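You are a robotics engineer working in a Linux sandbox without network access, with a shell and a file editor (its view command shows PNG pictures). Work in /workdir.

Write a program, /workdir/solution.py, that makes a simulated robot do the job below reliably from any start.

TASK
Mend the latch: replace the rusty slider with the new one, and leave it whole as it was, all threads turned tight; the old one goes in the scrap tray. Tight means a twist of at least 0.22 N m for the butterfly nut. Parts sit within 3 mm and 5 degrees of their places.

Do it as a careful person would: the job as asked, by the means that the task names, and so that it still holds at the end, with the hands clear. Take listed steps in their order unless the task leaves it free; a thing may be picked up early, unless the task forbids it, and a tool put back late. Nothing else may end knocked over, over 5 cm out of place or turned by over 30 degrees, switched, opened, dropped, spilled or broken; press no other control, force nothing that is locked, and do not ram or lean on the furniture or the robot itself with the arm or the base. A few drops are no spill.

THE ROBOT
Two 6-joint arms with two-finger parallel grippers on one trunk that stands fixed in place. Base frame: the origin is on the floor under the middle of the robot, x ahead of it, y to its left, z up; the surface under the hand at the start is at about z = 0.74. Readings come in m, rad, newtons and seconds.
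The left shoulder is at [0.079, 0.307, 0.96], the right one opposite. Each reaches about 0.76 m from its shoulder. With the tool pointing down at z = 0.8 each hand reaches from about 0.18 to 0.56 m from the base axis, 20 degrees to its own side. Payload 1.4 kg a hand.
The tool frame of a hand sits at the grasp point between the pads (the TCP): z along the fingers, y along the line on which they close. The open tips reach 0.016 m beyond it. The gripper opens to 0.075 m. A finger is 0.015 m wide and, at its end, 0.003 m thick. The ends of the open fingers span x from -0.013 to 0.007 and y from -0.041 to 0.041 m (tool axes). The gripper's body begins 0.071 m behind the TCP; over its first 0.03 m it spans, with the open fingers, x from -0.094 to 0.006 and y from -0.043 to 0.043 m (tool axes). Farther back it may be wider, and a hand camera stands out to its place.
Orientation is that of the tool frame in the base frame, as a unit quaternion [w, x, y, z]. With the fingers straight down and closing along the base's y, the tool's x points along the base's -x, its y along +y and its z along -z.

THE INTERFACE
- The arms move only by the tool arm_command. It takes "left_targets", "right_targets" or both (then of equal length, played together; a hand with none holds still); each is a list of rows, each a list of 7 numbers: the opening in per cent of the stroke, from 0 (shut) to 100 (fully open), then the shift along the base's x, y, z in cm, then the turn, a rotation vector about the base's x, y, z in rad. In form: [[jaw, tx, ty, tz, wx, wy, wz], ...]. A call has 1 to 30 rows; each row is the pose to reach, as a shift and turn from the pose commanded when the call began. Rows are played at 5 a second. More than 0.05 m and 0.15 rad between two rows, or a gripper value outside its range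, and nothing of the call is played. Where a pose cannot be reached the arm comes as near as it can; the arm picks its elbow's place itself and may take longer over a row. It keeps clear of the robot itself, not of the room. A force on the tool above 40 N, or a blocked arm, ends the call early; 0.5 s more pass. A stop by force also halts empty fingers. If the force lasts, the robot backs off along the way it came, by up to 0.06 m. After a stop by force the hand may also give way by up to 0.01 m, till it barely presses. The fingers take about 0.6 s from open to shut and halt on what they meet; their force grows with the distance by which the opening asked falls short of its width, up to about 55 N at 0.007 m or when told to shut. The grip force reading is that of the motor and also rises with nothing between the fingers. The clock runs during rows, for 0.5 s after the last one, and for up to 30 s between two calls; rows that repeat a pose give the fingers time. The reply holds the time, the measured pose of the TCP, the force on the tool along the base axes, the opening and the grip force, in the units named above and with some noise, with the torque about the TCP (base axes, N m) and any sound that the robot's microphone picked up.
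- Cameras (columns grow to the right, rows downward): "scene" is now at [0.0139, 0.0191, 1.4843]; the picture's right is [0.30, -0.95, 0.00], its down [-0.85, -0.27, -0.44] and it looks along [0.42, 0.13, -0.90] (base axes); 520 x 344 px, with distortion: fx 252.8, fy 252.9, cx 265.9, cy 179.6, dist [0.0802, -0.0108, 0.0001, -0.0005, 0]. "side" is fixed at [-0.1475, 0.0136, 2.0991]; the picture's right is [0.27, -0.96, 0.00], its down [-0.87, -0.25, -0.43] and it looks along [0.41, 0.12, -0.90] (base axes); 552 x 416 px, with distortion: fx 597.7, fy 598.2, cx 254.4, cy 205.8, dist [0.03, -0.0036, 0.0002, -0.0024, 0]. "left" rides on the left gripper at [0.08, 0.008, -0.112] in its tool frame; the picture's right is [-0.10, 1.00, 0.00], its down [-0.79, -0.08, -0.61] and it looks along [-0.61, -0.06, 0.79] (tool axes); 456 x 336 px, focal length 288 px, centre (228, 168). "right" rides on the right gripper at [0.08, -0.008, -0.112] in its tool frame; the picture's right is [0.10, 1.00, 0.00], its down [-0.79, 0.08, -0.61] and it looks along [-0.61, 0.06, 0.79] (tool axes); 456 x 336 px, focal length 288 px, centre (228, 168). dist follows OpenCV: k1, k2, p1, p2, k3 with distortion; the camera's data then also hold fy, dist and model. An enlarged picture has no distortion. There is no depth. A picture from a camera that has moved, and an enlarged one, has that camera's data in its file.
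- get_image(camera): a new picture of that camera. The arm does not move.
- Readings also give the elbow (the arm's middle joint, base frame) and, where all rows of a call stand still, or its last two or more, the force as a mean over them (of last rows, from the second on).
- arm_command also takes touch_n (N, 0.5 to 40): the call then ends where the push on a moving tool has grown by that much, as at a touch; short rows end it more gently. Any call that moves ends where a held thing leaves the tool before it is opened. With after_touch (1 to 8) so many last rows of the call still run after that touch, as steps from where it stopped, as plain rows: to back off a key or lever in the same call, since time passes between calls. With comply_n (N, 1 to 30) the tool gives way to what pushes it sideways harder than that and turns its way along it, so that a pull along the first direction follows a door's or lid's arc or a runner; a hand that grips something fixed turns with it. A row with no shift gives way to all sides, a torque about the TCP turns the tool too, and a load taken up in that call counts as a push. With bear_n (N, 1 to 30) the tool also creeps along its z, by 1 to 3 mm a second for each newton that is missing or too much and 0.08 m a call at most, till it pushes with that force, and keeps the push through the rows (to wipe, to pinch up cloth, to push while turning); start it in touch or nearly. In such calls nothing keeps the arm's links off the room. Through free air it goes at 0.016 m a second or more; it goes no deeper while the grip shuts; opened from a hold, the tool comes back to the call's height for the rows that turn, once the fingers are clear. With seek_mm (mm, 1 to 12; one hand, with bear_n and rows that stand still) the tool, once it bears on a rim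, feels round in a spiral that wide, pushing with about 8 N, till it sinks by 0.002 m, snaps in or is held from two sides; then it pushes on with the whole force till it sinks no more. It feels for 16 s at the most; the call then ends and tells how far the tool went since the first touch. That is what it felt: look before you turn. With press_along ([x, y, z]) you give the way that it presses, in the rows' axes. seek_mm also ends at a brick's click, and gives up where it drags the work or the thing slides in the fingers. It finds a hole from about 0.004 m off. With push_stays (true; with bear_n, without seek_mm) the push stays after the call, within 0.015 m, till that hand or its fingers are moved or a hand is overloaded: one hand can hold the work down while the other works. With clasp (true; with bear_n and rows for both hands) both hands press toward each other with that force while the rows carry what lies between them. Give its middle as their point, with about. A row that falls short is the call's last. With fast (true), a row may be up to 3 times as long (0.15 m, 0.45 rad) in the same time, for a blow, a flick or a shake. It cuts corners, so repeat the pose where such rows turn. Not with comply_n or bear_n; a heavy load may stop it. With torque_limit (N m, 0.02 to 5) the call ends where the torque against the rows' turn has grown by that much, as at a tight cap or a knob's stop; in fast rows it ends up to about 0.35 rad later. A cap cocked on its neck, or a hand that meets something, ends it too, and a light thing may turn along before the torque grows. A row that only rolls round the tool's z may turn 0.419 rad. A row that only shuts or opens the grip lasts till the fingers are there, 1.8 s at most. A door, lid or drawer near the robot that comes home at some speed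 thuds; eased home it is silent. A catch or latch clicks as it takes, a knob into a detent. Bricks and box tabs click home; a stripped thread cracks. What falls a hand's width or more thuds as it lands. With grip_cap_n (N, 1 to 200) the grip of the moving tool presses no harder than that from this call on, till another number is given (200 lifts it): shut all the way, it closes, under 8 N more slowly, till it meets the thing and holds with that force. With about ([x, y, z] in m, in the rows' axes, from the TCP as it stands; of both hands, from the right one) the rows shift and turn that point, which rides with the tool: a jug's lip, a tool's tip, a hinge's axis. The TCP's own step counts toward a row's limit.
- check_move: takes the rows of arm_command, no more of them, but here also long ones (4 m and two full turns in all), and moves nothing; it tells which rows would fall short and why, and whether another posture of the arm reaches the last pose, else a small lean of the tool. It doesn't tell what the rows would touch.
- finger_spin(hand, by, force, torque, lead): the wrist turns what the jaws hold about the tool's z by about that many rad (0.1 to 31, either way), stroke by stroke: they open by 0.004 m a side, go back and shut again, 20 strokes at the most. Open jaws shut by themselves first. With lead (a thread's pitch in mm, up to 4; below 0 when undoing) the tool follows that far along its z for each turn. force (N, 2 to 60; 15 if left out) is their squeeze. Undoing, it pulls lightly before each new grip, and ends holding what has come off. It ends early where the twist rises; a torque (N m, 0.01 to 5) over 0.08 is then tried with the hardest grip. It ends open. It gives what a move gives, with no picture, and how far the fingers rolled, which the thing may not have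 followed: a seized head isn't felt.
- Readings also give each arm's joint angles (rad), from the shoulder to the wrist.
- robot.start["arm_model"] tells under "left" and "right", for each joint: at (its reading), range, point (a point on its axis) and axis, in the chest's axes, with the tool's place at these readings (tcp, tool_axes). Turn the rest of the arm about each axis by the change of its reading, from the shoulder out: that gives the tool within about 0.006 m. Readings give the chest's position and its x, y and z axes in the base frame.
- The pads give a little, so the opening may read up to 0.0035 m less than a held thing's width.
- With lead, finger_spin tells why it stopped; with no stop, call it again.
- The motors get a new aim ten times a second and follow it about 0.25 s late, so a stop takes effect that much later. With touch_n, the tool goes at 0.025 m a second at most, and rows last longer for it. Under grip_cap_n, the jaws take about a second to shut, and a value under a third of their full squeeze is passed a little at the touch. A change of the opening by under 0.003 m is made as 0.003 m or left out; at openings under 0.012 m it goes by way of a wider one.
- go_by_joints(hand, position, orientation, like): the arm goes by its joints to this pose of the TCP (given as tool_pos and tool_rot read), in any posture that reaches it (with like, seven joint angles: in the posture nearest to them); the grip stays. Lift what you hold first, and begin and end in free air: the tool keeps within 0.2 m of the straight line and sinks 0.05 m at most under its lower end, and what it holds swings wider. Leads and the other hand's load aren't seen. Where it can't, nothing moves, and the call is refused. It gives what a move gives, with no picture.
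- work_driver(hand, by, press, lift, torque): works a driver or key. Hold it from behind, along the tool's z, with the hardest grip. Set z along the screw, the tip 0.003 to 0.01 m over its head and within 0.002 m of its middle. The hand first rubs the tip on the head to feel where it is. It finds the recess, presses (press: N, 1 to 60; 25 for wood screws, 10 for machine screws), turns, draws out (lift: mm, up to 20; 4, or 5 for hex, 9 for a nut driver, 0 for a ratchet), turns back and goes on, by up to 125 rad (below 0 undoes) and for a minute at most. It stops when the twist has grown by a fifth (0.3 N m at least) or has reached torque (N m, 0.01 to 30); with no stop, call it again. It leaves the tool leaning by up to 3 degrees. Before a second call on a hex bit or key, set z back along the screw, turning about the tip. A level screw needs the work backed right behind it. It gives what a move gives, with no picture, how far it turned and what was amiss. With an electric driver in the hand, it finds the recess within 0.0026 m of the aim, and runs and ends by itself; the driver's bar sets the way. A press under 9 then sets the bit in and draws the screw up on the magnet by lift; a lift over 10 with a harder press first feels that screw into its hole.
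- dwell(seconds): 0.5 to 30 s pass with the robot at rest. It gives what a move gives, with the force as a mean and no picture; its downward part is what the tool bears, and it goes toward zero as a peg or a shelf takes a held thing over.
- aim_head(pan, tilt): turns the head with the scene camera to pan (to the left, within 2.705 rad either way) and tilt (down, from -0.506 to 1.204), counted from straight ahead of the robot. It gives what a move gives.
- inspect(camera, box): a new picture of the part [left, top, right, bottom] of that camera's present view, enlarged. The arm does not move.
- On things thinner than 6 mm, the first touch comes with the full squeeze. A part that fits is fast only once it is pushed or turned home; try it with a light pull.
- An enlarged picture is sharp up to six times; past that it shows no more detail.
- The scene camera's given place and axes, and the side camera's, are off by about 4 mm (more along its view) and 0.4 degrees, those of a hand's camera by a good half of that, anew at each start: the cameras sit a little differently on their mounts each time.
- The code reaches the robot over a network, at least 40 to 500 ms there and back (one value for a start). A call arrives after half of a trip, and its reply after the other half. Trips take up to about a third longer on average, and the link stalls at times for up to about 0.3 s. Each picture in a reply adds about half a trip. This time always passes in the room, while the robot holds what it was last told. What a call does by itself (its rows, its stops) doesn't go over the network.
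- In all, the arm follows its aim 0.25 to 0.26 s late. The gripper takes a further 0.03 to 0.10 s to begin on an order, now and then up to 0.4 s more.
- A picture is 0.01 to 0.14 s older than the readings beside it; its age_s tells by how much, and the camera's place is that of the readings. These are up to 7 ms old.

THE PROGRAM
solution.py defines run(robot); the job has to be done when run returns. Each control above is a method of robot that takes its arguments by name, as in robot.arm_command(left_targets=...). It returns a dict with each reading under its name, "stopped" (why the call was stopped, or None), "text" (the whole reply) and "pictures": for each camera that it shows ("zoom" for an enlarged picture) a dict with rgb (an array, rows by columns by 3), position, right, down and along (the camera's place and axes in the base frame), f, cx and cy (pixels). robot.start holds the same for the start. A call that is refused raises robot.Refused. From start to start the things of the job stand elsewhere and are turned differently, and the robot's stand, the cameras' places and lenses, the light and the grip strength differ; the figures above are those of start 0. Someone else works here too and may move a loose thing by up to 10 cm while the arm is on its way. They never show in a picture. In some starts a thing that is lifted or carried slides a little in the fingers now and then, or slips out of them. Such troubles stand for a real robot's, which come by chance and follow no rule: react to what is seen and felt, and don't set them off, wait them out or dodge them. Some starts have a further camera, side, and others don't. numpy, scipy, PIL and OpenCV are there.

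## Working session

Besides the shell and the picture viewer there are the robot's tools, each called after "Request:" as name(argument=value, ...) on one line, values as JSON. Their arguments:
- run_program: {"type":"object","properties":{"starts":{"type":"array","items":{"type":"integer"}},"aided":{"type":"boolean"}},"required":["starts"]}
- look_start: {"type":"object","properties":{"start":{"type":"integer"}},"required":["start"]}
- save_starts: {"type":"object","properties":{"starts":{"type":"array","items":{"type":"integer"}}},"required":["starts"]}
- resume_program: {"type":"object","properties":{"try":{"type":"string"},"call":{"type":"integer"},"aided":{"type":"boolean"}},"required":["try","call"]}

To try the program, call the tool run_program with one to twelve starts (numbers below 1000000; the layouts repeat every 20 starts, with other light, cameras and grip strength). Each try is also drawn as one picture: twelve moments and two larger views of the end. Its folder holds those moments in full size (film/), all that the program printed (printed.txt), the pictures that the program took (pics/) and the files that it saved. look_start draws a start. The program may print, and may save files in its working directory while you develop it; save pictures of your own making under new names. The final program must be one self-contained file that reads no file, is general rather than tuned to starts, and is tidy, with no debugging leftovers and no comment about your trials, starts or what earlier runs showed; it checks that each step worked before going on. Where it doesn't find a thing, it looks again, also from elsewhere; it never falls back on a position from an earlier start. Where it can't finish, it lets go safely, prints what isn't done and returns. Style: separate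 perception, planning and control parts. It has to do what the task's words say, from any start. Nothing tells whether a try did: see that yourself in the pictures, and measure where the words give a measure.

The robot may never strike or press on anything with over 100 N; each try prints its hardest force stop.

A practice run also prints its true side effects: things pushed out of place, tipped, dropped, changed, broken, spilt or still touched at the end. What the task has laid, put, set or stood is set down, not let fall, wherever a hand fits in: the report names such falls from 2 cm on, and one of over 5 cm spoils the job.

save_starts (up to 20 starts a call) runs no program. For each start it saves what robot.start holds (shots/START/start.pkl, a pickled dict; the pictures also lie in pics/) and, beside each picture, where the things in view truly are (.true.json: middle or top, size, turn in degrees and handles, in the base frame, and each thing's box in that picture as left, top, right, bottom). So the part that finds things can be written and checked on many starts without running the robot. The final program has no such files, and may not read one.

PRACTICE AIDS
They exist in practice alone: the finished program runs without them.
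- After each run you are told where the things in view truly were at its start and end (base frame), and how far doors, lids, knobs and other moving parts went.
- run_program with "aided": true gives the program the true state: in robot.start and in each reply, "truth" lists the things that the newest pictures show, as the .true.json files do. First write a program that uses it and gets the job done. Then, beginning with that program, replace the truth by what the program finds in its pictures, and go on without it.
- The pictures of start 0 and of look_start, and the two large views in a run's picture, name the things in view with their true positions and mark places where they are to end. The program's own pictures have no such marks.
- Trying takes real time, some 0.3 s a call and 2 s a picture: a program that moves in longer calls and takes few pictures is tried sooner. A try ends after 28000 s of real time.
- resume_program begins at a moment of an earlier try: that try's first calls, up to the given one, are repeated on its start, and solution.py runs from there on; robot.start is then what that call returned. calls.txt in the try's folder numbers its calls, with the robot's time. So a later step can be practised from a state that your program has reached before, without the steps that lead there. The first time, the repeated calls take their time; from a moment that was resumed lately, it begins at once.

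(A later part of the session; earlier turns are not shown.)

```bash
cd /workdir; cat src/a_geometry.py src/b_shapes.py src/c_models.py
```

```text
"""Mends the latch: the rusty slider is replaced by the new one and goes into the scrap tray.

Lock and stop pin are stood in the holder, the sliders are changed under the cover, the pin goes back in,
both butterfly nuts are turned tight, and the lock goes in last.

Perception fits the known shapes of the things to the edges in the pictures.
Planning chooses hands, grips, resting places and clear ways.
Control moves the soft arms by sight and feel, checks each step, and after a trouble looks at everything anew.
"""

import itertools
from collections import Counter, namedtuple

import cv2
import numpy as np
from scipy.spatial import ConvexHull
from scipy.spatial.transform import Rotation

MM = 0.001
DEG = np.pi / 180
UP = np.array([0.0, 0.0, 1.0])
TABLE = 0.74


class Trouble(Exception):
    """A step did not work."""


# ======================================================================================
# Geometry: poses are 4 x 4 matrices, in metres
# ======================================================================================

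def pose(position=(0, 0, 0), turn=(0, 0, 0)):
    """Pose from a position and a rotation vector or matrix."""
    T = np.eye(4)
    turn = np.asarray(turn, float)
    T[:3, :3] = turn if turn.ndim == 2 else cv2.Rodrigues(turn)[0]
    T[:3, 3] = position
    return T


def frame(position, axes):
    """Pose from a position and three roughly square axes."""
    return pose(position, Rotation.from_matrix(np.array(axes, float).T).as_matrix())


def shift(x=0.0, y=0.0, z=0.0):
    return pose((x, y, z))


def roll(angle):
    return pose(turn=(angle, 0, 0))


def pitch(angle):
    return pose(turn=(0, angle, 0))


def spin(angle):
    return pose(turn=(0, 0, angle))


def inv(T):
    return pose(-T[:3, :3].T @ T[:3, 3], T[:3, :3].T)


def apply(T, points):
    return np.asarray(points, float) @ T[:3, :3].T + T[:3, 3]


def rotvec(T):
    return Rotation.from_matrix(T[:3, :3]).as_rotvec()


def yaw_of(T):
    """The turn about the vertical that is left when a pose is set upright by the shortest way."""
    return np.arctan2(T[1, 0] - T[0, 1], T[0, 0] + T[1, 1])


def tilt_of(T):
    return np.arccos(np.clip(T[..., 2, 2], -1, 1))


def wrap(angle, period=2 * np.pi):
    return (angle + period / 2) % period - period / 2


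def norm(v):
    return float(np.linalg.norm(v))


def unit(v):
    return v / np.maximum(np.linalg.norm(v, axis=-1, keepdims=True), 1e-12)


def gap(A, B):
    """The shift and the turn (6 numbers, outer axes) that take pose A to pose B."""
    return np.r_[B[:3, 3] - A[:3, 3], rotvec(B[:3, :3] @ A[:3, :3].T)]


def nudged(T, step):
    """Pose T shifted and turned about its own origin by step (6 numbers, outer axes)."""
    return pose(T[:3, 3] + step[:3], pose(turn=step[3:])[:3, :3] @ T[:3, :3])


# ======================================================================================
# Perception 1: shapes of the things (sizes in mm, z = 0 at each thing's foot)
# ======================================================================================

class Shape:
    """Convex solids, which hide what is behind them, and points along their edges."""

    def __init__(self, step=2.0):
        self.step = step
        self.points = np.zeros((0, 3))
        self.tangents = np.zeros((0, 3))
        self.corners = []
        self.solids = []
        self.barrels = []

    @property
    def radius(self):
        return np.linalg.norm(self.points[:, :2], axis=1).max()

    @property
    def middle(self):
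        return (self.points.min(0) + self.points.max(0)) / 2

    def _add(self, points, tangents):
        self.points = np.vstack([self.points, points * MM])
        self.tangents = np.vstack([self.tangents, unit(tangents)])

    def line(self, a, b):
        a, b = np.array(a, float), np.array(b, float)
        n = max(1, int(norm(b - a) / self.step + 0.37))
        self._add(a + np.outer((np.arange(n) + 0.5) / n, b - a), np.tile(b - a, (n, 1)))
        return self

    def outline(self, corners, z):
        for a, b in zip(corners, np.roll(corners, -1, axis=0)):
            self.line((*a, z), (*b, z))
        return self

    def circle(self, x, y, radius, z):
        n = max(12, int(2 * np.pi * radius / self.step))
        a = 2 * np.pi * np.arange(n) / n
        self._add(np.c_[x + radius * np.cos(a), y + radius * np.sin(a), np.full(n, z)],
                  np.c_[-np.sin(a), np.cos(a), np.zeros(n)])
        return self

    def solid(self, corners):
        self.corners.append(np.array(corners, float) * MM)
        self.solids.append(np.unique(ConvexHull(self.corners[-1]).equations.round(7), axis=0))
        return self

    def block(self, xs, ys, zs):
        return self.solid(list(itertools.product(xs, ys, zs)))

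    def prism(self, corners, low, high, foot=True):
        self.solid([(*c, z) for c in corners for z in (low, high)]).outline(corners, high)
        if foot:
            self.outline(corners, low)
        for c in corners:
            self.line((*c, low), (*c, high))
        return self

    def box(self, x0, x1, y0, y1, low, high, foot=True):
        return self.prism([(x0, y0), (x1, y0), (x1, y1), (x0, y1)], low, high, foot)

    def cylinder(self, x, y, radius, low, high, foot=True, top=True):
        a = np.arange(14) * np.pi / 7
        self.solid([(x + radius * np.cos(t), y + radius * np.sin(t), z) for t in a for z in (low, high)])
        self.barrels.append(np.array([x, y, radius, low, high]) * MM)
        if top:
            self.circle(x, y, radius, high)
        if foot:
            self.circle(x, y, radius, low)
        return self

    def edges(self, eye):
        """Edge points and their directions, with the flanks of cylinders as seen from eye."""
        points, tangents = [self.points], [self.tangents]
        for x, y, radius, low, high in self.barrels:
            away = np.hypot(eye[0] - x, eye[1] - y)
            if away < 1.2 * radius:
                continue
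            n = max(1, int((high - low) / (self.step * MM) + 0.37))
            z = low + (np.arange(n) + 0.5) / n * (high - low)
            for side in (-1, 1):
                a = np.arctan2(eye[1] - y, eye[0] - x) + side * np.arccos(radius / away)
                points.append(np.c_[np.full(n, x + radius * np.cos(a)), np.full(n, y + radius * np.sin(a)), z])
                tangents.append(np.tile(UP, (n, 1)))
        return np.vstack(points), np.vstack(tangents)

    def hides(self, eye, points, margin=-0.15 * MM):
        """Which of the points lie behind this shape, grown by margin, as seen from eye."""
        hidden = np.zeros(len(points), bool)
        for planes in self.solids:
            at_point = points @ planes[:, :3].T + planes[:, 3] - margin
            rate = planes[:, :3] @ eye + planes[:, 3] - margin - at_point
            cross = -at_point / np.where(np.abs(rate) < 1e-12, 1e-12, rate)
            enter = np.where(rate < 0, cross, 0).max(1).clip(0)
            leave = np.where(rate >= 0, cross, 1).min(1).clip(None, 1)
            hidden |= enter < leave
        return hidden


SLIDERS, PEGS = ("rusty slider", "new slider"), ("lock", "pin")
NUTS, LEAFLETS = ("first nut", "second nut"), ("first leaflet", "second leaflet")


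def plate_shape():
    s = Shape().box(-150, 150, -88, 88, 0, 4.2).box(-105, 105, -72, 72, 15, 18)
    for y in (-61, 0, 61):
        s.box(-148.5, 148.5, y - 14.4, y + 14.4, 4.2, 14)
    for side in (-1, 1):
        s.circle(-92.2, 60 * side, 5, 18.8).circle(92.2, 60 * side, 5, 18.8)
        s.box(-60, 95.7, 15.7 * side, 19.8 * side, 18, 22)
        s.cylinder(40, 52 * side, 3, 25, 38, foot=False)
    return s.circle(-28, 0, 4.5, 18)


def slider_shape():
    s = Shape().prism([(-105, -15), (98, -15), (105, -9), (105, 9), (98, 15), (-105, 15)], 0, 6)
    s.box(-105, -99, -15, 15, 6, 34)
    return s.outline([(-86, -5), (-41, -5), (-41, 5), (-86, 5)], 6).circle(20, 0, 9.5, 6)


def cover_shape():
    s = Shape().box(-28, 28, -67, 67, 0, 3.6)
    return s.cylinder(0, 0, 15, 3.6, 20).circle(0, 0, 8.3, 20)


def lock_shape():
    s = Shape(1.0).cylinder(0, 0, 8, 2.2, 35, top=False).cylinder(0, 0, 12.05, 36.5, 51.55)
    return s.circle(0, 0, 10.55, 53).circle(0, 0, 5.25, 53.15).circle(0, 0, 3, 53.15)


def pin_shape():
    s = Shape(1.0).cylinder(0, 0, 3.5, 1.85, 19, top=False).cylinder(0, 0, 9, 19.2, 21.3, top=False)
    return s.cylinder(0, 0, 7.2, 21.3, 38.3, foot=False)


def nut_shape():
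    s = Shape(1.0).cylinder(0, 0, 8, 0, 10).circle(0, 0, 4.3, 10)
    for side in (-1, 1):
        s.solid([(side * x, y, z) for x, z in ((7, 2), (7, 11), (11, 22), (19, 22), (19, 11)) for y in (-2.5, 2.5)])
    return s


def holder_shape():
    return Shape().box(-55, 55, -30, 30, 0, 40).circle(26, 0, 9.2, 40).circle(-26, 0, 4.7, 40)


def tray_shape():
    s, wall = Shape(3.0), ((0.3, 24.7), (2.7, 25.1), (1.2, 3.5), (5.3, 5.2))
    for side in (-1, 1):
        for inset, z in wall:
            s.line((-110, (50 - inset) * side, z), (110, (50 - inset) * side, z))
            s.line(((125 - inset) * side, -36, z), ((125 - inset) * side, 36, z))
        s.solid([(x, (50 - inset) * side, z) for inset, z in wall for x in (-125, 125)])
        s.solid([((125 - inset) * side, y, z) for inset, z in wall for y in (-50, 50)])
    return s.block((-122, 122), (-47, 47), (0, 4))


def leaflet_shape():
    s = Shape(6.0).box(-97, 96, -210, 210, 0, 2, foot=False)
    s.solid([(x, y, z) for x, z in ((-96, 2), (56, 265), (60, 263), (-92, 2)) for y in (-210, 210)])
    s.line((60, -210, 263), (60, 210, 263)).line((-91.5, -210, 2.2), (-91.5, 210, 2.2))
    for side in (-1, 1):
        s.line((-96, 210 * side, 2), (56, 210 * side, 265)).line((-92, 210 * side, 2), (60, 210 * side, 263))
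        s.line((90, 126 * side, 2), (29, 126 * side, 210))
        s.solid([(x, 126 * side + y, z) for x, z in ((90, 2), (29, 210), (-92, 2)) for y in (-1, 1)])
    return s


def robot_shape():
    """The deck that carries the arms, and their swivels."""
    s = Shape().block((-150, 155), (-445, 445), (0, 135))
    return s.block((0, 115), (255, 360), (135, 260)).block((0, 115), (-360, -255), (135, 260))


def gripper_shape(width):
    """In the hand's frame: origin between the finger ends, z up the fingers, the camera toward -x."""
    s, half = Shape(1.0), width / 2 / MM
    for side in (-1, 1):
        def at(*corners):
            return [(x, side * (half + y), z) for x, y, z in corners]
        for path in (at((-6.55, 2, 0), (-6.55, 0, 0), (6.55, 0, 0), (40.5, 1.38, 40)),
                     at((-6.04, 3.38, 2), (-5.99, 7.71, 26.07), (-5.52, 18.44, 51))):
            for a, b in zip(path, path[1:]):
                s.line(a, b)
        waist = ((-7, 0, 26), (-6, 7.7, 26), (29, 0, 26), (29, 7.7, 26))
        s.solid(at((-6.5, 0, 0), (-6.5, 3, 0), (6.5, 0, 0), (6.5, 3, 0), *waist))
        s.solid(at(*waist, (-5.5, 19, 51), (-7, 1, 75), (-5, 23, 75), (70, 1, 75), (70, 23, 75)))
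    return s.block((-7, 94), (-62, 62), (68, 120))


SHAPES = {"plate": plate_shape(), "cover": cover_shape(), "lock": lock_shape(), "pin": pin_shape(),
          "holder": holder_shape(), "tray": tray_shape(), **dict.fromkeys(NUTS, nut_shape()),
          **dict.fromkeys(SLIDERS, slider_shape()), **dict.fromkeys(LEAFLETS, leaflet_shape()),
          "robot": robot_shape()}

# Where each part sits in the whole latch, in the plate's frame (x toward the slider's tip).
SEATS = {"cover": shift(40 * MM, 0, 25 * MM), "lock": shift(40 * MM, 0, 10 * MM), "pin": shift(-28 * MM, 0, 6 * MM),
         **{nut: shift(40 * MM, y * MM, 28.6 * MM) for nut, y in zip(NUTS, (-52, 52))},
         **dict.fromkeys(SLIDERS, shift(20 * MM, 0, 18 * MM))}
SLIDE = 121 * MM  # drawn back this far, a slider is clear of the cover

# The weight (N) of each thing that is carried, and where it acts.
WEIGHTS = {"lock": (1.5, UP * 32 * MM), "pin": (0.15, UP * 25 * MM), "holder": (1.8, UP * 20 * MM),
           **dict.fromkeys(SLIDERS, (2.9, np.array([-7, 0, 3]) * MM))}

# Where the pegs stand in the holder, and how far above its place a peg's foot passes the rim of a hole.
HOLES = {"lock": shift(26 * MM, 0, 5 * MM), "pin": shift(-26 * MM, 0, 21 * MM)}
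RIMS = {("lock", "holder"): [35 * MM], ("lock", "plate"): [35 * MM, 14 * MM],
        ("pin", "holder"): [19 * MM], ("pin", "plate"): [18 * MM, 12 * MM]}
LYING_TILTS = {"lock": 83 * DEG, "pin": 95 * DEG}

# How far a part may be shifted and turned from where it is thought to sit in a hole, in the rails, or in the tray.
PLAY = {"hole": [0.5 * MM, 0.5 * MM, 3 * MM] + [0.3 * DEG] * 3, "plate": [5 * MM, 0.5 * MM, 0.3 * MM] + [0.2 * DEG] * 3,
        "tray": [5 * MM, 5 * MM, 1 * MM, 0.5 * DEG, 0.5 * DEG, 2 * DEG]}

# The colour of each part, as ranges of redness and yellowness, and points of it that show that colour.
COLOURS = {"lock": ((0, 0.6), (0.33, 2)), "pin": ((0.42, 2), (-1, 0.3)),
           "rusty slider": ((0.3, 0.8), (0.05, 0.5)), "new slider": ((-1, 0.11), (-1, 0.13))}
HEARTS = {"lock": np.outer(np.arange(28, 48, 3), UP * MM), "pin": np.outer(np.arange(23, 37, 3), UP * MM),
          **dict.fromkeys(SLIDERS, np.array(list(itertools.product(range(-90, 100, 12), (-10, 10), [6]))) * MM)}
```

```bash
cd /workdir; cat src/d_fit.py src/f_handcam.py src/m_chain.py src/n_space.py
```

```text
# ======================================================================================
# Perception 2: pictures, and fitting shapes to the edges in them
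# ======================================================================================

class View:
    """A picture with its pinhole camera. eye is the camera's pose as the robot reads it."""

    BINS = 12

    def __init__(self, picture):
        self.f, self.cx, self.cy = picture["f"], picture["cx"] - 0.5, picture["cy"] - 0.5
        self.rgb = np.ascontiguousarray(picture["rgb"], np.uint8)
        self.dist = np.array(picture.get("dist", np.zeros(5)), float)
        self.lens = np.array([[self.f, 0, self.cx], [0, picture.get("fy", self.f), self.cy], [0, 0, 1]])
        if self.dist.any():
            ideal = np.array([[self.f, 0, self.cx], [0, self.f, self.cy], [0, 0, 1]])
            self.rgb = cv2.undistort(self.rgb, self.lens, self.dist, None, ideal)
        self.height, self.width = self.rgb.shape[:2]
        axes = np.c_[picture["right"], picture["down"], picture["along"]]
        self.eye = pose(picture["position"], Rotation.from_matrix(axes).as_matrix())
        self.blind = np.zeros((self.height, self.width), bool)
        self.changed = ~self.blind  # where a part may have come to lie
        r, g, b = cv2.split(cv2.GaussianBlur(self.rgb.astype(np.float32), (0, 0), 0.7))
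        self.colour = cv2.merge([(r + g + b) / 3, 1.3 * (r - g), 0.8 * (g - b)])
        self.hue = cv2.GaussianBlur(np.dstack([np.log((r + 4) / (g + 4)), 0.7 * np.log((g + 4) / (b + 4))]), (0, 0), 0.7)
        level = cv2.GaussianBlur((r + g + b) / 3, (0, 0), 2.0)[..., None] + 25
        self.du = cv2.Sobel(self.colour, cv2.CV_32F, 1, 0, scale=1 / 8) / level
        self.dv = cv2.Sobel(self.colour, cv2.CV_32F, 0, 1, scale=1 / 8) / level
        self._closeness = {}

    def pixels(self, points):
        """Pixels of points given in the camera's frame."""
        return points[..., :2] / np.maximum(points[..., 2:], 1e-3) * self.f + (self.cx, self.cy)

    def rays(self, pixels):
        flat = (np.asarray(pixels, float) - (self.cx, self.cy)) / self.f
        return np.concatenate([flat, np.ones_like(flat[..., :1])], axis=-1)

    def shows(self, pixels, border=2):
        u, v = np.rint(pixels).astype(int).T
        inside = (u >= border) & (u < self.width - border) & (v >= border) & (v < self.height - border)
        return inside & ~self.blind[v.clip(0, self.height - 1), u.clip(0, self.width - 1)]

    def box(self, middle, half):
        """A part of the picture, of the picture's shape, that reaches at least half pixels from middle each way."""
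        size = np.array([self.width, self.height])
        half = size * np.clip(np.max(half / size), 1 / 12, 1 / 2)
        middle = np.clip(middle, half, size - half)
        return np.rint(np.r_[middle - half, middle + half]).astype(int).tolist()

    def silhouette(self, parts, margin=3):
        """The pixels on or near any of the (shape, pose in the camera)."""
        mask = np.zeros((self.height, self.width), np.uint8)
        for shape, T in parts:
            for corners in shape.corners:
                pixels = self.pixels(apply(T, corners)).clip(-9999, 9999)
                cv2.fillConvexPoly(mask, cv2.convexHull(np.rint(pixels).astype(np.int32)), 1)
        return cv2.dilate(mask, np.ones((2 * margin + 1,) * 2)) > 0

    def coloured(self, name):
        """A map that is 1 where the picture has a part's colour."""
        low, high = np.transpose(COLOURS[name])
        return (self.changed & (cv2.inRange(self.hue, low, high) > 0)).astype(np.float32)

    @staticmethod
    def clearness(contrast):
        return contrast ** 2 / (contrast ** 2 + 0.025 ** 2)

    def edges_across(self, pixels, normals, reach):
        """Offsets and clearness (0 to 1) of the edges met along each normal, within reach."""
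        steps = np.arange(-reach - 0.5, reach + 0.75, 0.5)
        at = (pixels[:, None] + steps[:, None] * normals[:, None]).astype(np.float32)
        du, dv = (cv2.remap(d, at[..., 0], at[..., 1], cv2.INTER_CUBIC) for d in (self.du, self.dv))
        nu, nv = normals[:, 0, None, None], normals[:, 1, None, None]
        across = np.linalg.norm(du * nu + dv * nv, axis=2)
        along = np.linalg.norm(dv * nu - du * nv, axis=2)
        before, here, after = across[:, :-2], across[:, 1:-1], across[:, 2:]
        peak = (here > before) & (here >= after)
        offsets = steps[1:-1] + 0.25 * ((after - before) / np.maximum(2 * here - before - after, 1e-9)).clip(-1, 1)
        aligned = (here ** 2 / (here ** 2 + along[:, 1:-1] ** 2 + 1e-12)) ** 4
        foremost = here / (cv2.dilate(here, np.ones((1, 11))) + 1e-9)
        return offsets, peak * aligned * self.clearness(here) * np.minimum(1, 2 * foremost) ** 2

    def bins(self, normal_u, normal_v):
        return np.rint(np.arctan2(normal_v, normal_u) * (self.BINS / np.pi)).astype(int) % self.BINS

    def closeness(self, blur):
        """For each edge direction, a map of how near a clear edge of that direction is."""
        if blur not in self._closeness:
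            uu, vv, uv = ((a * b).sum(2) for a, b in ((self.du, self.du), (self.dv, self.dv), (self.du, self.dv)))
            angle = 0.5 * np.arctan2(2 * uv, uu - vv)
            contrast = np.sqrt(np.hypot(uu - vv, 2 * uv))
            du, dv = ((contrast * f(angle) * 4000).astype(np.int16) for f in (np.cos, np.sin))
            edge = (cv2.Canny(du, dv, 60, 120, L2gradient=True) > 0) & ~self.blind
            maps = []
            for k in range(self.BINS):
                mine = edge & (np.abs(wrap(angle - k * np.pi / self.BINS, np.pi)) < np.pi / self.BINS)
                away = cv2.distanceTransform((~mine).astype(np.uint8), cv2.DIST_L2, 3).clip(0, 99)
                maps.append(np.where(self.blind, 0.4, np.exp(-0.5 * (away / blur) ** 2)))
            self._closeness = {blur: np.array(maps, np.float32)}
        return self._closeness[blur]


def visible_edges(view, parts, T, covers=(), spacing=2.5, border=2):
    """Edge points and directions (own frame) of a group of (shape, pose) whose pose in the camera is T.

    covers are (shape, pose in the camera) of other things that may be in the way."""
    eye = inv(T)[:3, 3]
    points, tangents = [], []
    for shape, P in parts:
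        p, t = shape.edges(apply(inv(P), eye))
        p, t = apply(P, p), t @ P[:3, :3].T
        pixels = view.pixels(apply(T, p))
        length = np.linalg.norm(view.pixels(apply(T, p + t * shape.step * MM)) - pixels, axis=1)
        keep = np.diff(np.floor(np.cumsum(np.minimum(length / spacing, 1))), prepend=0) > 0
        keep &= view.shows(pixels, border) & (apply(T, p)[:, 2] > 0.03)
        points.append(p[keep])
        tangents.append(t[keep])
    points, tangents = np.vstack(points), np.vstack(tangents)
    hidden = np.zeros(len(points), bool)
    for shape, P in parts:
        hidden |= shape.hides(apply(inv(P), eye), apply(inv(P), points))
    for shape, P in covers:
        hidden |= shape.hides(inv(P)[:3, 3], apply(inv(P) @ T, points), 1.5 * MM)
    return points[~hidden], tangents[~hidden]


def outline_in(view, T, points, tangents):
    """Camera-frame points, their pixels and the normals of their edges in the picture."""
    seen = apply(T, points)
    pixels = view.pixels(seen)
    along = unit(view.pixels(apply(T, points + 1e-4 * tangents)) - pixels)
    return seen, pixels, np.c_[-along[:, 1], along[:, 0]]


def slid_means(maps, layers, pixels, reach):
    """The mean of the maps' values at some pixels, each in its own layer, when slid by up to reach pixels each way."""
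    total = np.zeros((2 * reach + 1,) * 2, np.float32)
    for k, (u, v) in zip(layers, np.rint(pixels).astype(int) - reach):
        part = maps[k, max(v, 0):max(v + len(total), 0), max(u, 0):max(u + len(total), 0)]
        total[max(-v, 0):, max(-u, 0):][:part.shape[0], :part.shape[1]] += part - 0.25
    return total / max(len(pixels), 1) + 0.25


def edge_scores(view, pixels, normals, reach):
    """How well an outline meets the picture's edges when it is slid about."""
    return slid_means(view.closeness(2.5), view.bins(*normals.T), pixels, reach)


def colour_scores(view, name, T, reach=0):
    """How much of a part, at pose T in the camera, shows its colour when it is slid about."""
    return slid_means(view.coloured(name)[None], itertools.repeat(0), view.pixels(apply(T, HEARTS[name])), reach)


class Fit:
    """The pose of a group of shapes that best explains a picture, starting from a guess.

    eye and guess are poses in one frame. spread holds how far the guess may be off: three shifts,
    and three turns about pivot, along that frame's axes. quality is the share of the count edge points
    that meet an edge of the picture, and weakest that share for the direction of edges that fares worst."""

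    def __init__(self, view, eye, parts, guess, spread, pivot=None, covers=()):
        self.view, self.parts, self.guess = view, parts, guess
        self.to_camera = inv(eye)
        self.pivot = shift(*(guess[:3, 3] if pivot is None else pivot))
        self.spread = np.asarray(spread, float)
        self.covers = [(shape, self.to_camera @ P) for shape, P in covers]
        self.step, self.quality, self.weakest, self.count = np.zeros(6), 0.0, 0.0, 0
        self._solve()

    @property
    def pose(self):
        return self._moved(self.step)

    @property
    def score(self):
        """The quality, cut down where edges of one direction alone are met."""
        return min(self.quality, 1.6 * self.weakest)

    def _moved(self, step):
        return nudged(self.pivot, step) @ inv(self.pivot) @ self.guess

    def _edges(self, step, spacing=2.5):
        return visible_edges(self.view, self.parts, self.to_camera @ self._moved(step), self.covers, spacing)

    def _outline(self, step, edges):
        """Pixels and normals of the edges, and how fast they move along the normals with the step."""
        T = self._moved(step)
        seen, pixels, normals = outline_in(self.view, self.to_camera @ T, *edges)
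        way = np.c_[normals, -(normals * seen[:, :2]).sum(1) / seen[:, 2]] * self.view.f / seen[:, 2:]
        way = way @ self.to_camera[:3, :3]
        lever = apply(T, edges[0]) - self.pivot[:3, 3] - step[:3]
        return pixels, normals, np.c_[way, np.cross(lever, way)]

    def _starts(self):
        """The likeliest rough steps, found by sliding the outline over the picture at several turns."""
        edges = self._edges(self.step, 5.0)
        if len(edges[0]) < 8:
            return []
        pixels, normals, rates = self._outline(self.step, edges)
        firmness = np.diag(len(pixels) * 4 / self.spread ** 2)
        per_pixel = np.linalg.solve(rates.T @ rates + firmness / 20, rates.T @ normals)
        slid = np.linalg.lstsq(normals, rates, rcond=1e-3)[0]
        reach = int(np.clip(2.8 * np.linalg.norm(slid * self.spread, axis=1).max(), 5, 90))
        wander = np.linalg.inv((slid * self.spread ** 2) @ slid.T + np.eye(2))
        grid = np.stack(np.meshgrid(*[np.arange(-reach, reach + 1)] * 2), axis=-1)
        cost = 0.006 * ((grid @ wander) * grid).sum(-1)
        warp = np.sqrt(np.mean((rates - normals @ slid) ** 2, axis=0)) * self.spread
        found = []
        for turn in np.linspace(-2.5, 2.5, 2 * min(int(warp[5] / 1.4 + 0.5), 8) + 3)[1:-1]:
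            step = np.r_[np.zeros(5), turn * self.spread[5]]
            moved, turned, _ = self._outline(step, edges)
            scores = edge_scores(self.view, moved, turned, reach) - cost - 0.006 * turn ** 2
            peaks = np.argwhere(scores >= cv2.dilate(scores, np.ones((7, 7))))
            found += [(scores[v, u], step + per_pixel @ grid[v, u]) for v, u in peaks]
        found.sort(key=lambda item: -item[0])
        return [step for score, step in found[:4] if score > 0.85 * found[0][0]]

    def _refine(self, step):
        for widths in ((4, 3, 3, 2), (2, 1.5, 1.5, 1.2), (1, 1, 1)):
            edges = self._edges(step)
            if len(edges[0]) < 8:
                return step, 0.0, 0.0, 0
            for width in widths:
                pixels, normals, rates = self._outline(step, edges)
                offsets, clearness = self.view.edges_across(pixels, normals, round(2.5 * width) + 1)
                pull = clearness * np.exp(-0.5 * (offsets / width) ** 2)
                offset = offsets[np.arange(len(pull)), pull.argmax(1)]
                weight = pull.max(1) ** 2 / (pull.sum(1) + 0.05)
                normal = rates.T @ (rates * weight[:, None]) / 9 + np.diag(self.spread ** -2)
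                step = step + np.linalg.solve(normal, rates.T @ (weight * offset) / 9 - step / self.spread ** 2)
        met = np.linalg.solve(normals.T @ normals + 0.1 * np.eye(2), normals.T @ (normals * weight[:, None]))
        return step, float(weight.mean()), float(np.linalg.eigvals(met).real.min()), len(weight)

    def _solve(self):
        def merit(attempt):
            return attempt[1] - 0.002 * np.sum((attempt[0] / self.spread) ** 2)
        attempts = [self._refine(step) for step in self._starts()]
        if attempts:
            self.step, self.quality, self.weakest, self.count = max(attempts, key=merit)

    def shake(self):
        """Try again from all sides, in case the outline has caught on like edges beside the right ones."""
        for away in np.vstack([np.eye(6)[:3], -np.eye(6)[:3]]) * 2 * self.spread + self.step:
            attempt = self._refine(away)
            if attempt[1] > self.quality + 0.06:
                self.step, self.quality, self.weakest, self.count = attempt


class HandCamera:
    """Tells where a hand truly is beside a thing, and how a thing sits in its fingers."""

    def __init__(self, robot, side, read):
        self.robot, self.side = robot, side
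        self.first = View(robot.start["pictures"][side])
        self.given = self.mount = inv(read) @ self.first.eye  # its pose on the hand, as told and as measured

    def view(self, points=None):
        """A new picture; with points (hand's frame), enlarged around them."""
        if points is None:
            return View(self.robot.get_image(camera=self.side)["pictures"][self.side])
        pixels = self.first.pixels(apply(inv(self.mount), points))
        box = self.first.box((pixels.min(0) + pixels.max(0)) / 2, np.ptp(pixels, axis=0) / 2 + 18)
        return View(self.robot.inspect(camera=self.side, box=box)["pictures"]["zoom"])

    def reading(self, view):
        """The hand's pose as the motors read it when the picture was taken."""
        return view.eye @ inv(self.given)

    def calibrate(self, width):
        """Measure on the fingers how the camera sits."""
        fingers = gripper_shape(width)
        fingers.solids = []
        view = self.view(fingers.points[fingers.points[:, 2] < 26 * MM])
        fit = Fit(view, self.given, [(fingers, np.eye(4))], np.eye(4), [3 * MM] * 3 + [0.12 * DEG] * 3)
        if fit.quality > 0.5:
            self.mount = inv(fit.pose) @ self.given
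        return fit.quality > 0.5

    def locate(self, view, hand, parts, place, doubt, covers):
        """The hand's true pose, from the parts of a thing at a place; None if they are not there."""
        spread = np.array([4 * MM] * 3 + [1 * DEG, 1 * DEG, 1.3 * DEG]) * doubt
        fit = Fit(view, hand @ self.mount, parts, place, spread, hand[:3, 3], covers)
        if fit.weakest < 0.45:
            fit.shake()
        sound = fit.count > 45 and fit.quality > 0.3 and fit.weakest > 0.22 and np.abs(fit.step / spread).max() < 4
        return place @ inv(fit.pose) @ hand if sound else None

    def in_fingers(self, name, hold, width):
        """The pose of a held thing in the hand's frame, near the one expected; None if it is not there."""
        view = self.view(apply(hold, SHAPES[name].points) if name in PEGS else None)
        for doubt in (1, 4):
            spread = [2 * MM * doubt, 0.7 * MM, 2 * MM * doubt, 1 * DEG, (2.5 if name in PEGS else 1) * DEG * doubt, 1 * DEG]
            fit = Fit(view, self.mount, [(SHAPES[name], np.eye(4))], hold, spread, UP * 6 * MM, [(gripper_shape(width), np.eye(4))])
            if fit.quality > 0.33:
                return fit.pose
        return None


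# ======================================================================================
# Planning 1: the reach of an arm
# ======================================================================================

# The hand's frame lies between the finger ends: z up the fingers, y along their closing line.
TOOL_TO_HAND = pose((0, 0, 16 * MM), np.diag([-1.0, 1.0, -1.0]))


class Chain:
    """An arm: a swivel, three hinges in one upright plane, and a wrist that rolls and twists.

    Points in that plane are complex numbers: outward + 1j * height."""

    JOINTS = [0, 1, 3, 4, 5, 6]

    def __init__(self, model, chest):
        points = apply(chest, np.array(model["point"])[self.JOINTS])
        axes = unit(np.array(model["axis"])[self.JOINTS] @ chest[:3, :3].T)
        hand = chest @ frame(model["tcp"], model["tool_axes"]) @ TOOL_TO_HAND
        wrist = points[5] + axes[5] * (axes[5] @ (points[4] - points[5]))
        self.base = points[0] * (1, 1, 0)
        self.wrist = apply(inv(hand), wrist)
        out = unit((wrist - self.base) * (1, 1, 0))
        self.shoulder, elbow, knuckle, wrist = (np.array([*points[1:4], wrist]) - self.base) @ (out + 1j * UP)
        self.upper, self.fore = abs(elbow - self.shoulder), abs(knuckle - elbow)
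        self.knuckle = (knuckle - wrist) * np.exp(1j * np.arctan2(out @ hand[:3, 2], hand[2, 2]))
        angles, _, own_axes = self.posture(hand)
        travel = (np.array(model["range"]) - np.array(model["at"])[:, None])[self.JOINTS]
        self.limits = angles[:, None] + np.sort(travel * np.sign((axes * own_axes).sum(1))[:, None])

    def posture(self, T):
        """The six joints' angles, places and axes for one hand pose or an array of them."""
        x, y, z, at = np.moveaxis(T[..., :3, :], -1, 0)
        wrist = T[..., :3, :3] @ self.wrist + at
        out = unit((wrist - self.base) * (1, 1, 0))
        side, plane = np.cross(UP, out), out + 1j * UP
        nod = np.arctan2((out * z).sum(-1), z[..., 2])
        knuckle = ((wrist - self.base) * plane).sum(-1) + self.knuckle * np.exp(-1j * nod)
        span = knuckle - self.shoulder
        bend = np.arccos(np.clip((abs(span) ** 2 - self.upper ** 2 - self.fore ** 2) / (2 * self.upper * self.fore), -1, 1))
        lift = np.angle(span) + np.angle(self.upper + self.fore * np.exp(1j * bend))
        angles = [np.arctan2(out[..., 1], out[..., 0]), -lift, bend, nod + lift - bend,
                  -np.arcsin((side * z).sum(-1).clip(-1, 1)), np.arctan2((side * x).sum(-1), (side * y).sum(-1))]

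        def spatial(flat):
            return (np.conj(flat)[..., None] * plane).real
        hinges = [self.base + spatial(p) for p in
                  (0j, self.shoulder, self.shoulder + self.upper * np.exp(1j * lift), knuckle)]
        axes = [spatial(1j), side, side, side, spatial(np.exp(-1j * nod)), z]
        return np.stack(angles, -1), np.stack([*hinges, wrist, wrist], -2), np.stack(axes, -2)

    def jacobian(self, T):
        _, places, axes = self.posture(T)
        return np.c_[np.cross(axes, T[:3, 3] - places), axes].T

    def room(self, T):
        """How far (rad) the joints stay from their ends and from a straight elbow; below 0: out of reach."""
        angles = self.posture(T)[0]
        to_ends = np.minimum(angles - self.limits[:, 0], self.limits[:, 1] - angles).min(-1)
        return np.minimum(to_ends, (angles[..., 2] - 0.25) / 2)

    def bearing(self, T):
        return np.arctan2(T[1, 3] - self.base[1], T[0, 3] - self.base[0])

    def between(self, A, B, pace, swing=False):
        """Hand poses from A to B, straight or swinging round the swivel; the wrist never passes its ends."""
        def numbers(T):
            bearing, heading = self.bearing(T), yaw_of(T)
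            place = (bearing, norm((T[:3, 3] - self.base)[:2]), T[2, 3]) if swing else T[:3, 3]
            return np.r_[place, bearing + wrap(heading - bearing), rotvec(spin(-heading) @ T)]

        def hand(n):
            place = self.base + (n[1] * np.cos(n[0]), n[1] * np.sin(n[0]), n[2]) if swing else n[:3]
            return shift(*place) @ spin(n[3]) @ pose(turn=n[4:])
        a, b = numbers(A), numbers(B)
        length = norm((b - a)[:3] * (max(a[1], b[1]) if swing else 1, 1, 1))
        count = int(max(length / pace, norm((b - a)[3:]) / min(0.12, 5 * pace))) + 1
        return [hand(n) for n in np.linspace(a, b, count + 1)[1:]]

    @property
    def parked(self):
        """A hand pose beside the robot, out of the other arm's way and of the head's sight."""
        return shift(*self.base) @ spin(np.sign(self.base[1]) * 80 * DEG) @ shift(0.22, 0, TABLE + 0.25)


# ======================================================================================
# Planning 2: keeping clear of things
# ======================================================================================

def lattice(*levels):
    """Points that fill a stack of rectangles (z, x0, x1, y0, y1 in mm), the closer the lower they lie."""
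    levels, points = np.array(levels, float), []
    z = levels[0, 0]
    while z < levels[-1, 0]:
        spacing = 3 + 0.18 * z
        _, x0, x1, y0, y1 = (np.interp(z, levels[:, 0], column) for column in levels.T)
        points += itertools.product(*(np.linspace(a, b, int((b - a) / spacing) + 2) for a, b in ((x0, x1), (y0, y1))), [z])
        z += spacing
    return np.array(points) * MM


class Space:
    """The room that is left between some things, given as (shape, pose)."""

    FINGER = lattice((0, -6.5, 6.5, 0, 3), (26, -7, 29, 0, 8), (51, -7, 50, 0, 19), (68, -7, 64, 0, 22))
    BODY = np.vstack([lattice((68, -7, 94, -48, 48), (100, -7, 94, -62, 62), (130, 9, 79, -35, 35), (160, 9, 79, -35, 35)),
                      lattice((100, -105, -55, -32, 32), (165, -105, -30, -32, 32))])
    HULL = BODY[ConvexHull(BODY).vertices]

    def __init__(self, things):
        self.solids = [planes @ inv(T) for shape, T in things for planes in shape.solids]
        corners = [apply(T, c) for shape, T in things for c in shape.corners]
        self.bounds = np.array([(c.min(0) - 40 * MM, c.max(0) + 40 * MM) for c in corners])

    def clearance(self, points, margins=0.0):
        """The least distance from any point to any thing, less that point's margin; 30 mm at the most."""
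        near = ((points > self.bounds[:, :1]) & (points < self.bounds[:, 1:])).all(2)
        margins = np.broadcast_to(margins, len(points))
        return min([30 * MM] + [((planes[:, :3] @ points[some].T + planes[:, 3:]).max(0) - margins[some]).min()
                                for planes, some in zip(self.solids, near) if some.any()])

    def around_hand(self, chain, T, opening):
        """The clearance of fingers, gripper, camera and wrist."""
        finger = self.FINGER + (0, opening / 2, 0)
        points = np.vstack([finger, finger * (1, -1, 1), self.BODY])
        _, places, axes = chain.posture(T)
        wrist = places[4] + np.outer(np.linspace(-56, 72, 5) * MM, axes[4])
        return min(self.clearance(apply(T, points), 0.06 * points[:, 2]), self.clearance(wrist, 46 * MM))

    @classmethod
    def over_table(cls, T):
        """The clearance of gripper and camera over the table, for one hand pose or an array of them."""
        return (T[..., 2, :3] @ cls.HULL.T).min(-1) + T[..., 2, 3] - TABLE - 6 * MM

    def ease(self, chain, T, opening):
        """About how far a hand could stray from a pose before it meets a thing or the end of its reach."""
        return min(self.around_hand(chain, T, opening), self.over_table(T), 0.15 * chain.room(T))

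    def around_thing(self, name, T):
        points = SHAPES[name].points
        return self.clearance(apply(T, points[::len(points) // 120 + 1]))

    def route(self, chain, start, end, opening, load=None, hold=None):
        """The clearest way for a hand, as (pose, whether to swing there): up and in, across, and out and down."""
        def clearance(T):
            return min(self.around_hand(chain, T, opening), self.over_table(T), self.around_thing(load, T @ hold) if load else 1)

        def corner(T, level, radius):
            out = (T[:3, 3] - chain.base) * (1, 1, 0)
            return shift(*(out * min(0, radius / norm(out) - 1) + UP * max(0, TABLE + level - T[2, 3]))) @ T
        ends = [(T[:3, 3], clearance(T) - 1 * MM) for T in (start, end)]
        least_room = min(0.06, chain.room(start), chain.room(end)) - 0.01
        best, best_legs = -16 * MM, None
        for level, radius, swing in sorted(itertools.product((0, 0.1, 0.125, 0.16, 0.21), (0.6, 0.44, 0.38, 0.32, 0.26), (False, True)),
                                           key=lambda way: way[0] - way[1]):
            legs = [(corner(start, level, radius), False), (corner(end, level, radius), swing), (end, False)]
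            path = [start]
            for T, swung in legs:
                path += chain.between(path[-1], T, 20 * MM, swung)
            worst = 0 if chain.room(np.array(path)).min() > least_room else best
            for T in path[::2] + path[1::2]:
                if worst <= best:
                    break
                worst = min(worst, clearance(T) - min(18 * MM, *(gap_there + 0.3 * norm(T[:3, 3] - at) for at, gap_there in ends)))
            if worst > best:
                best, best_legs = worst, legs
            if best >= 0:
                break
        if best_legs is None:
            raise Trouble("there is no clear way for the hand")
        return best_legs
```

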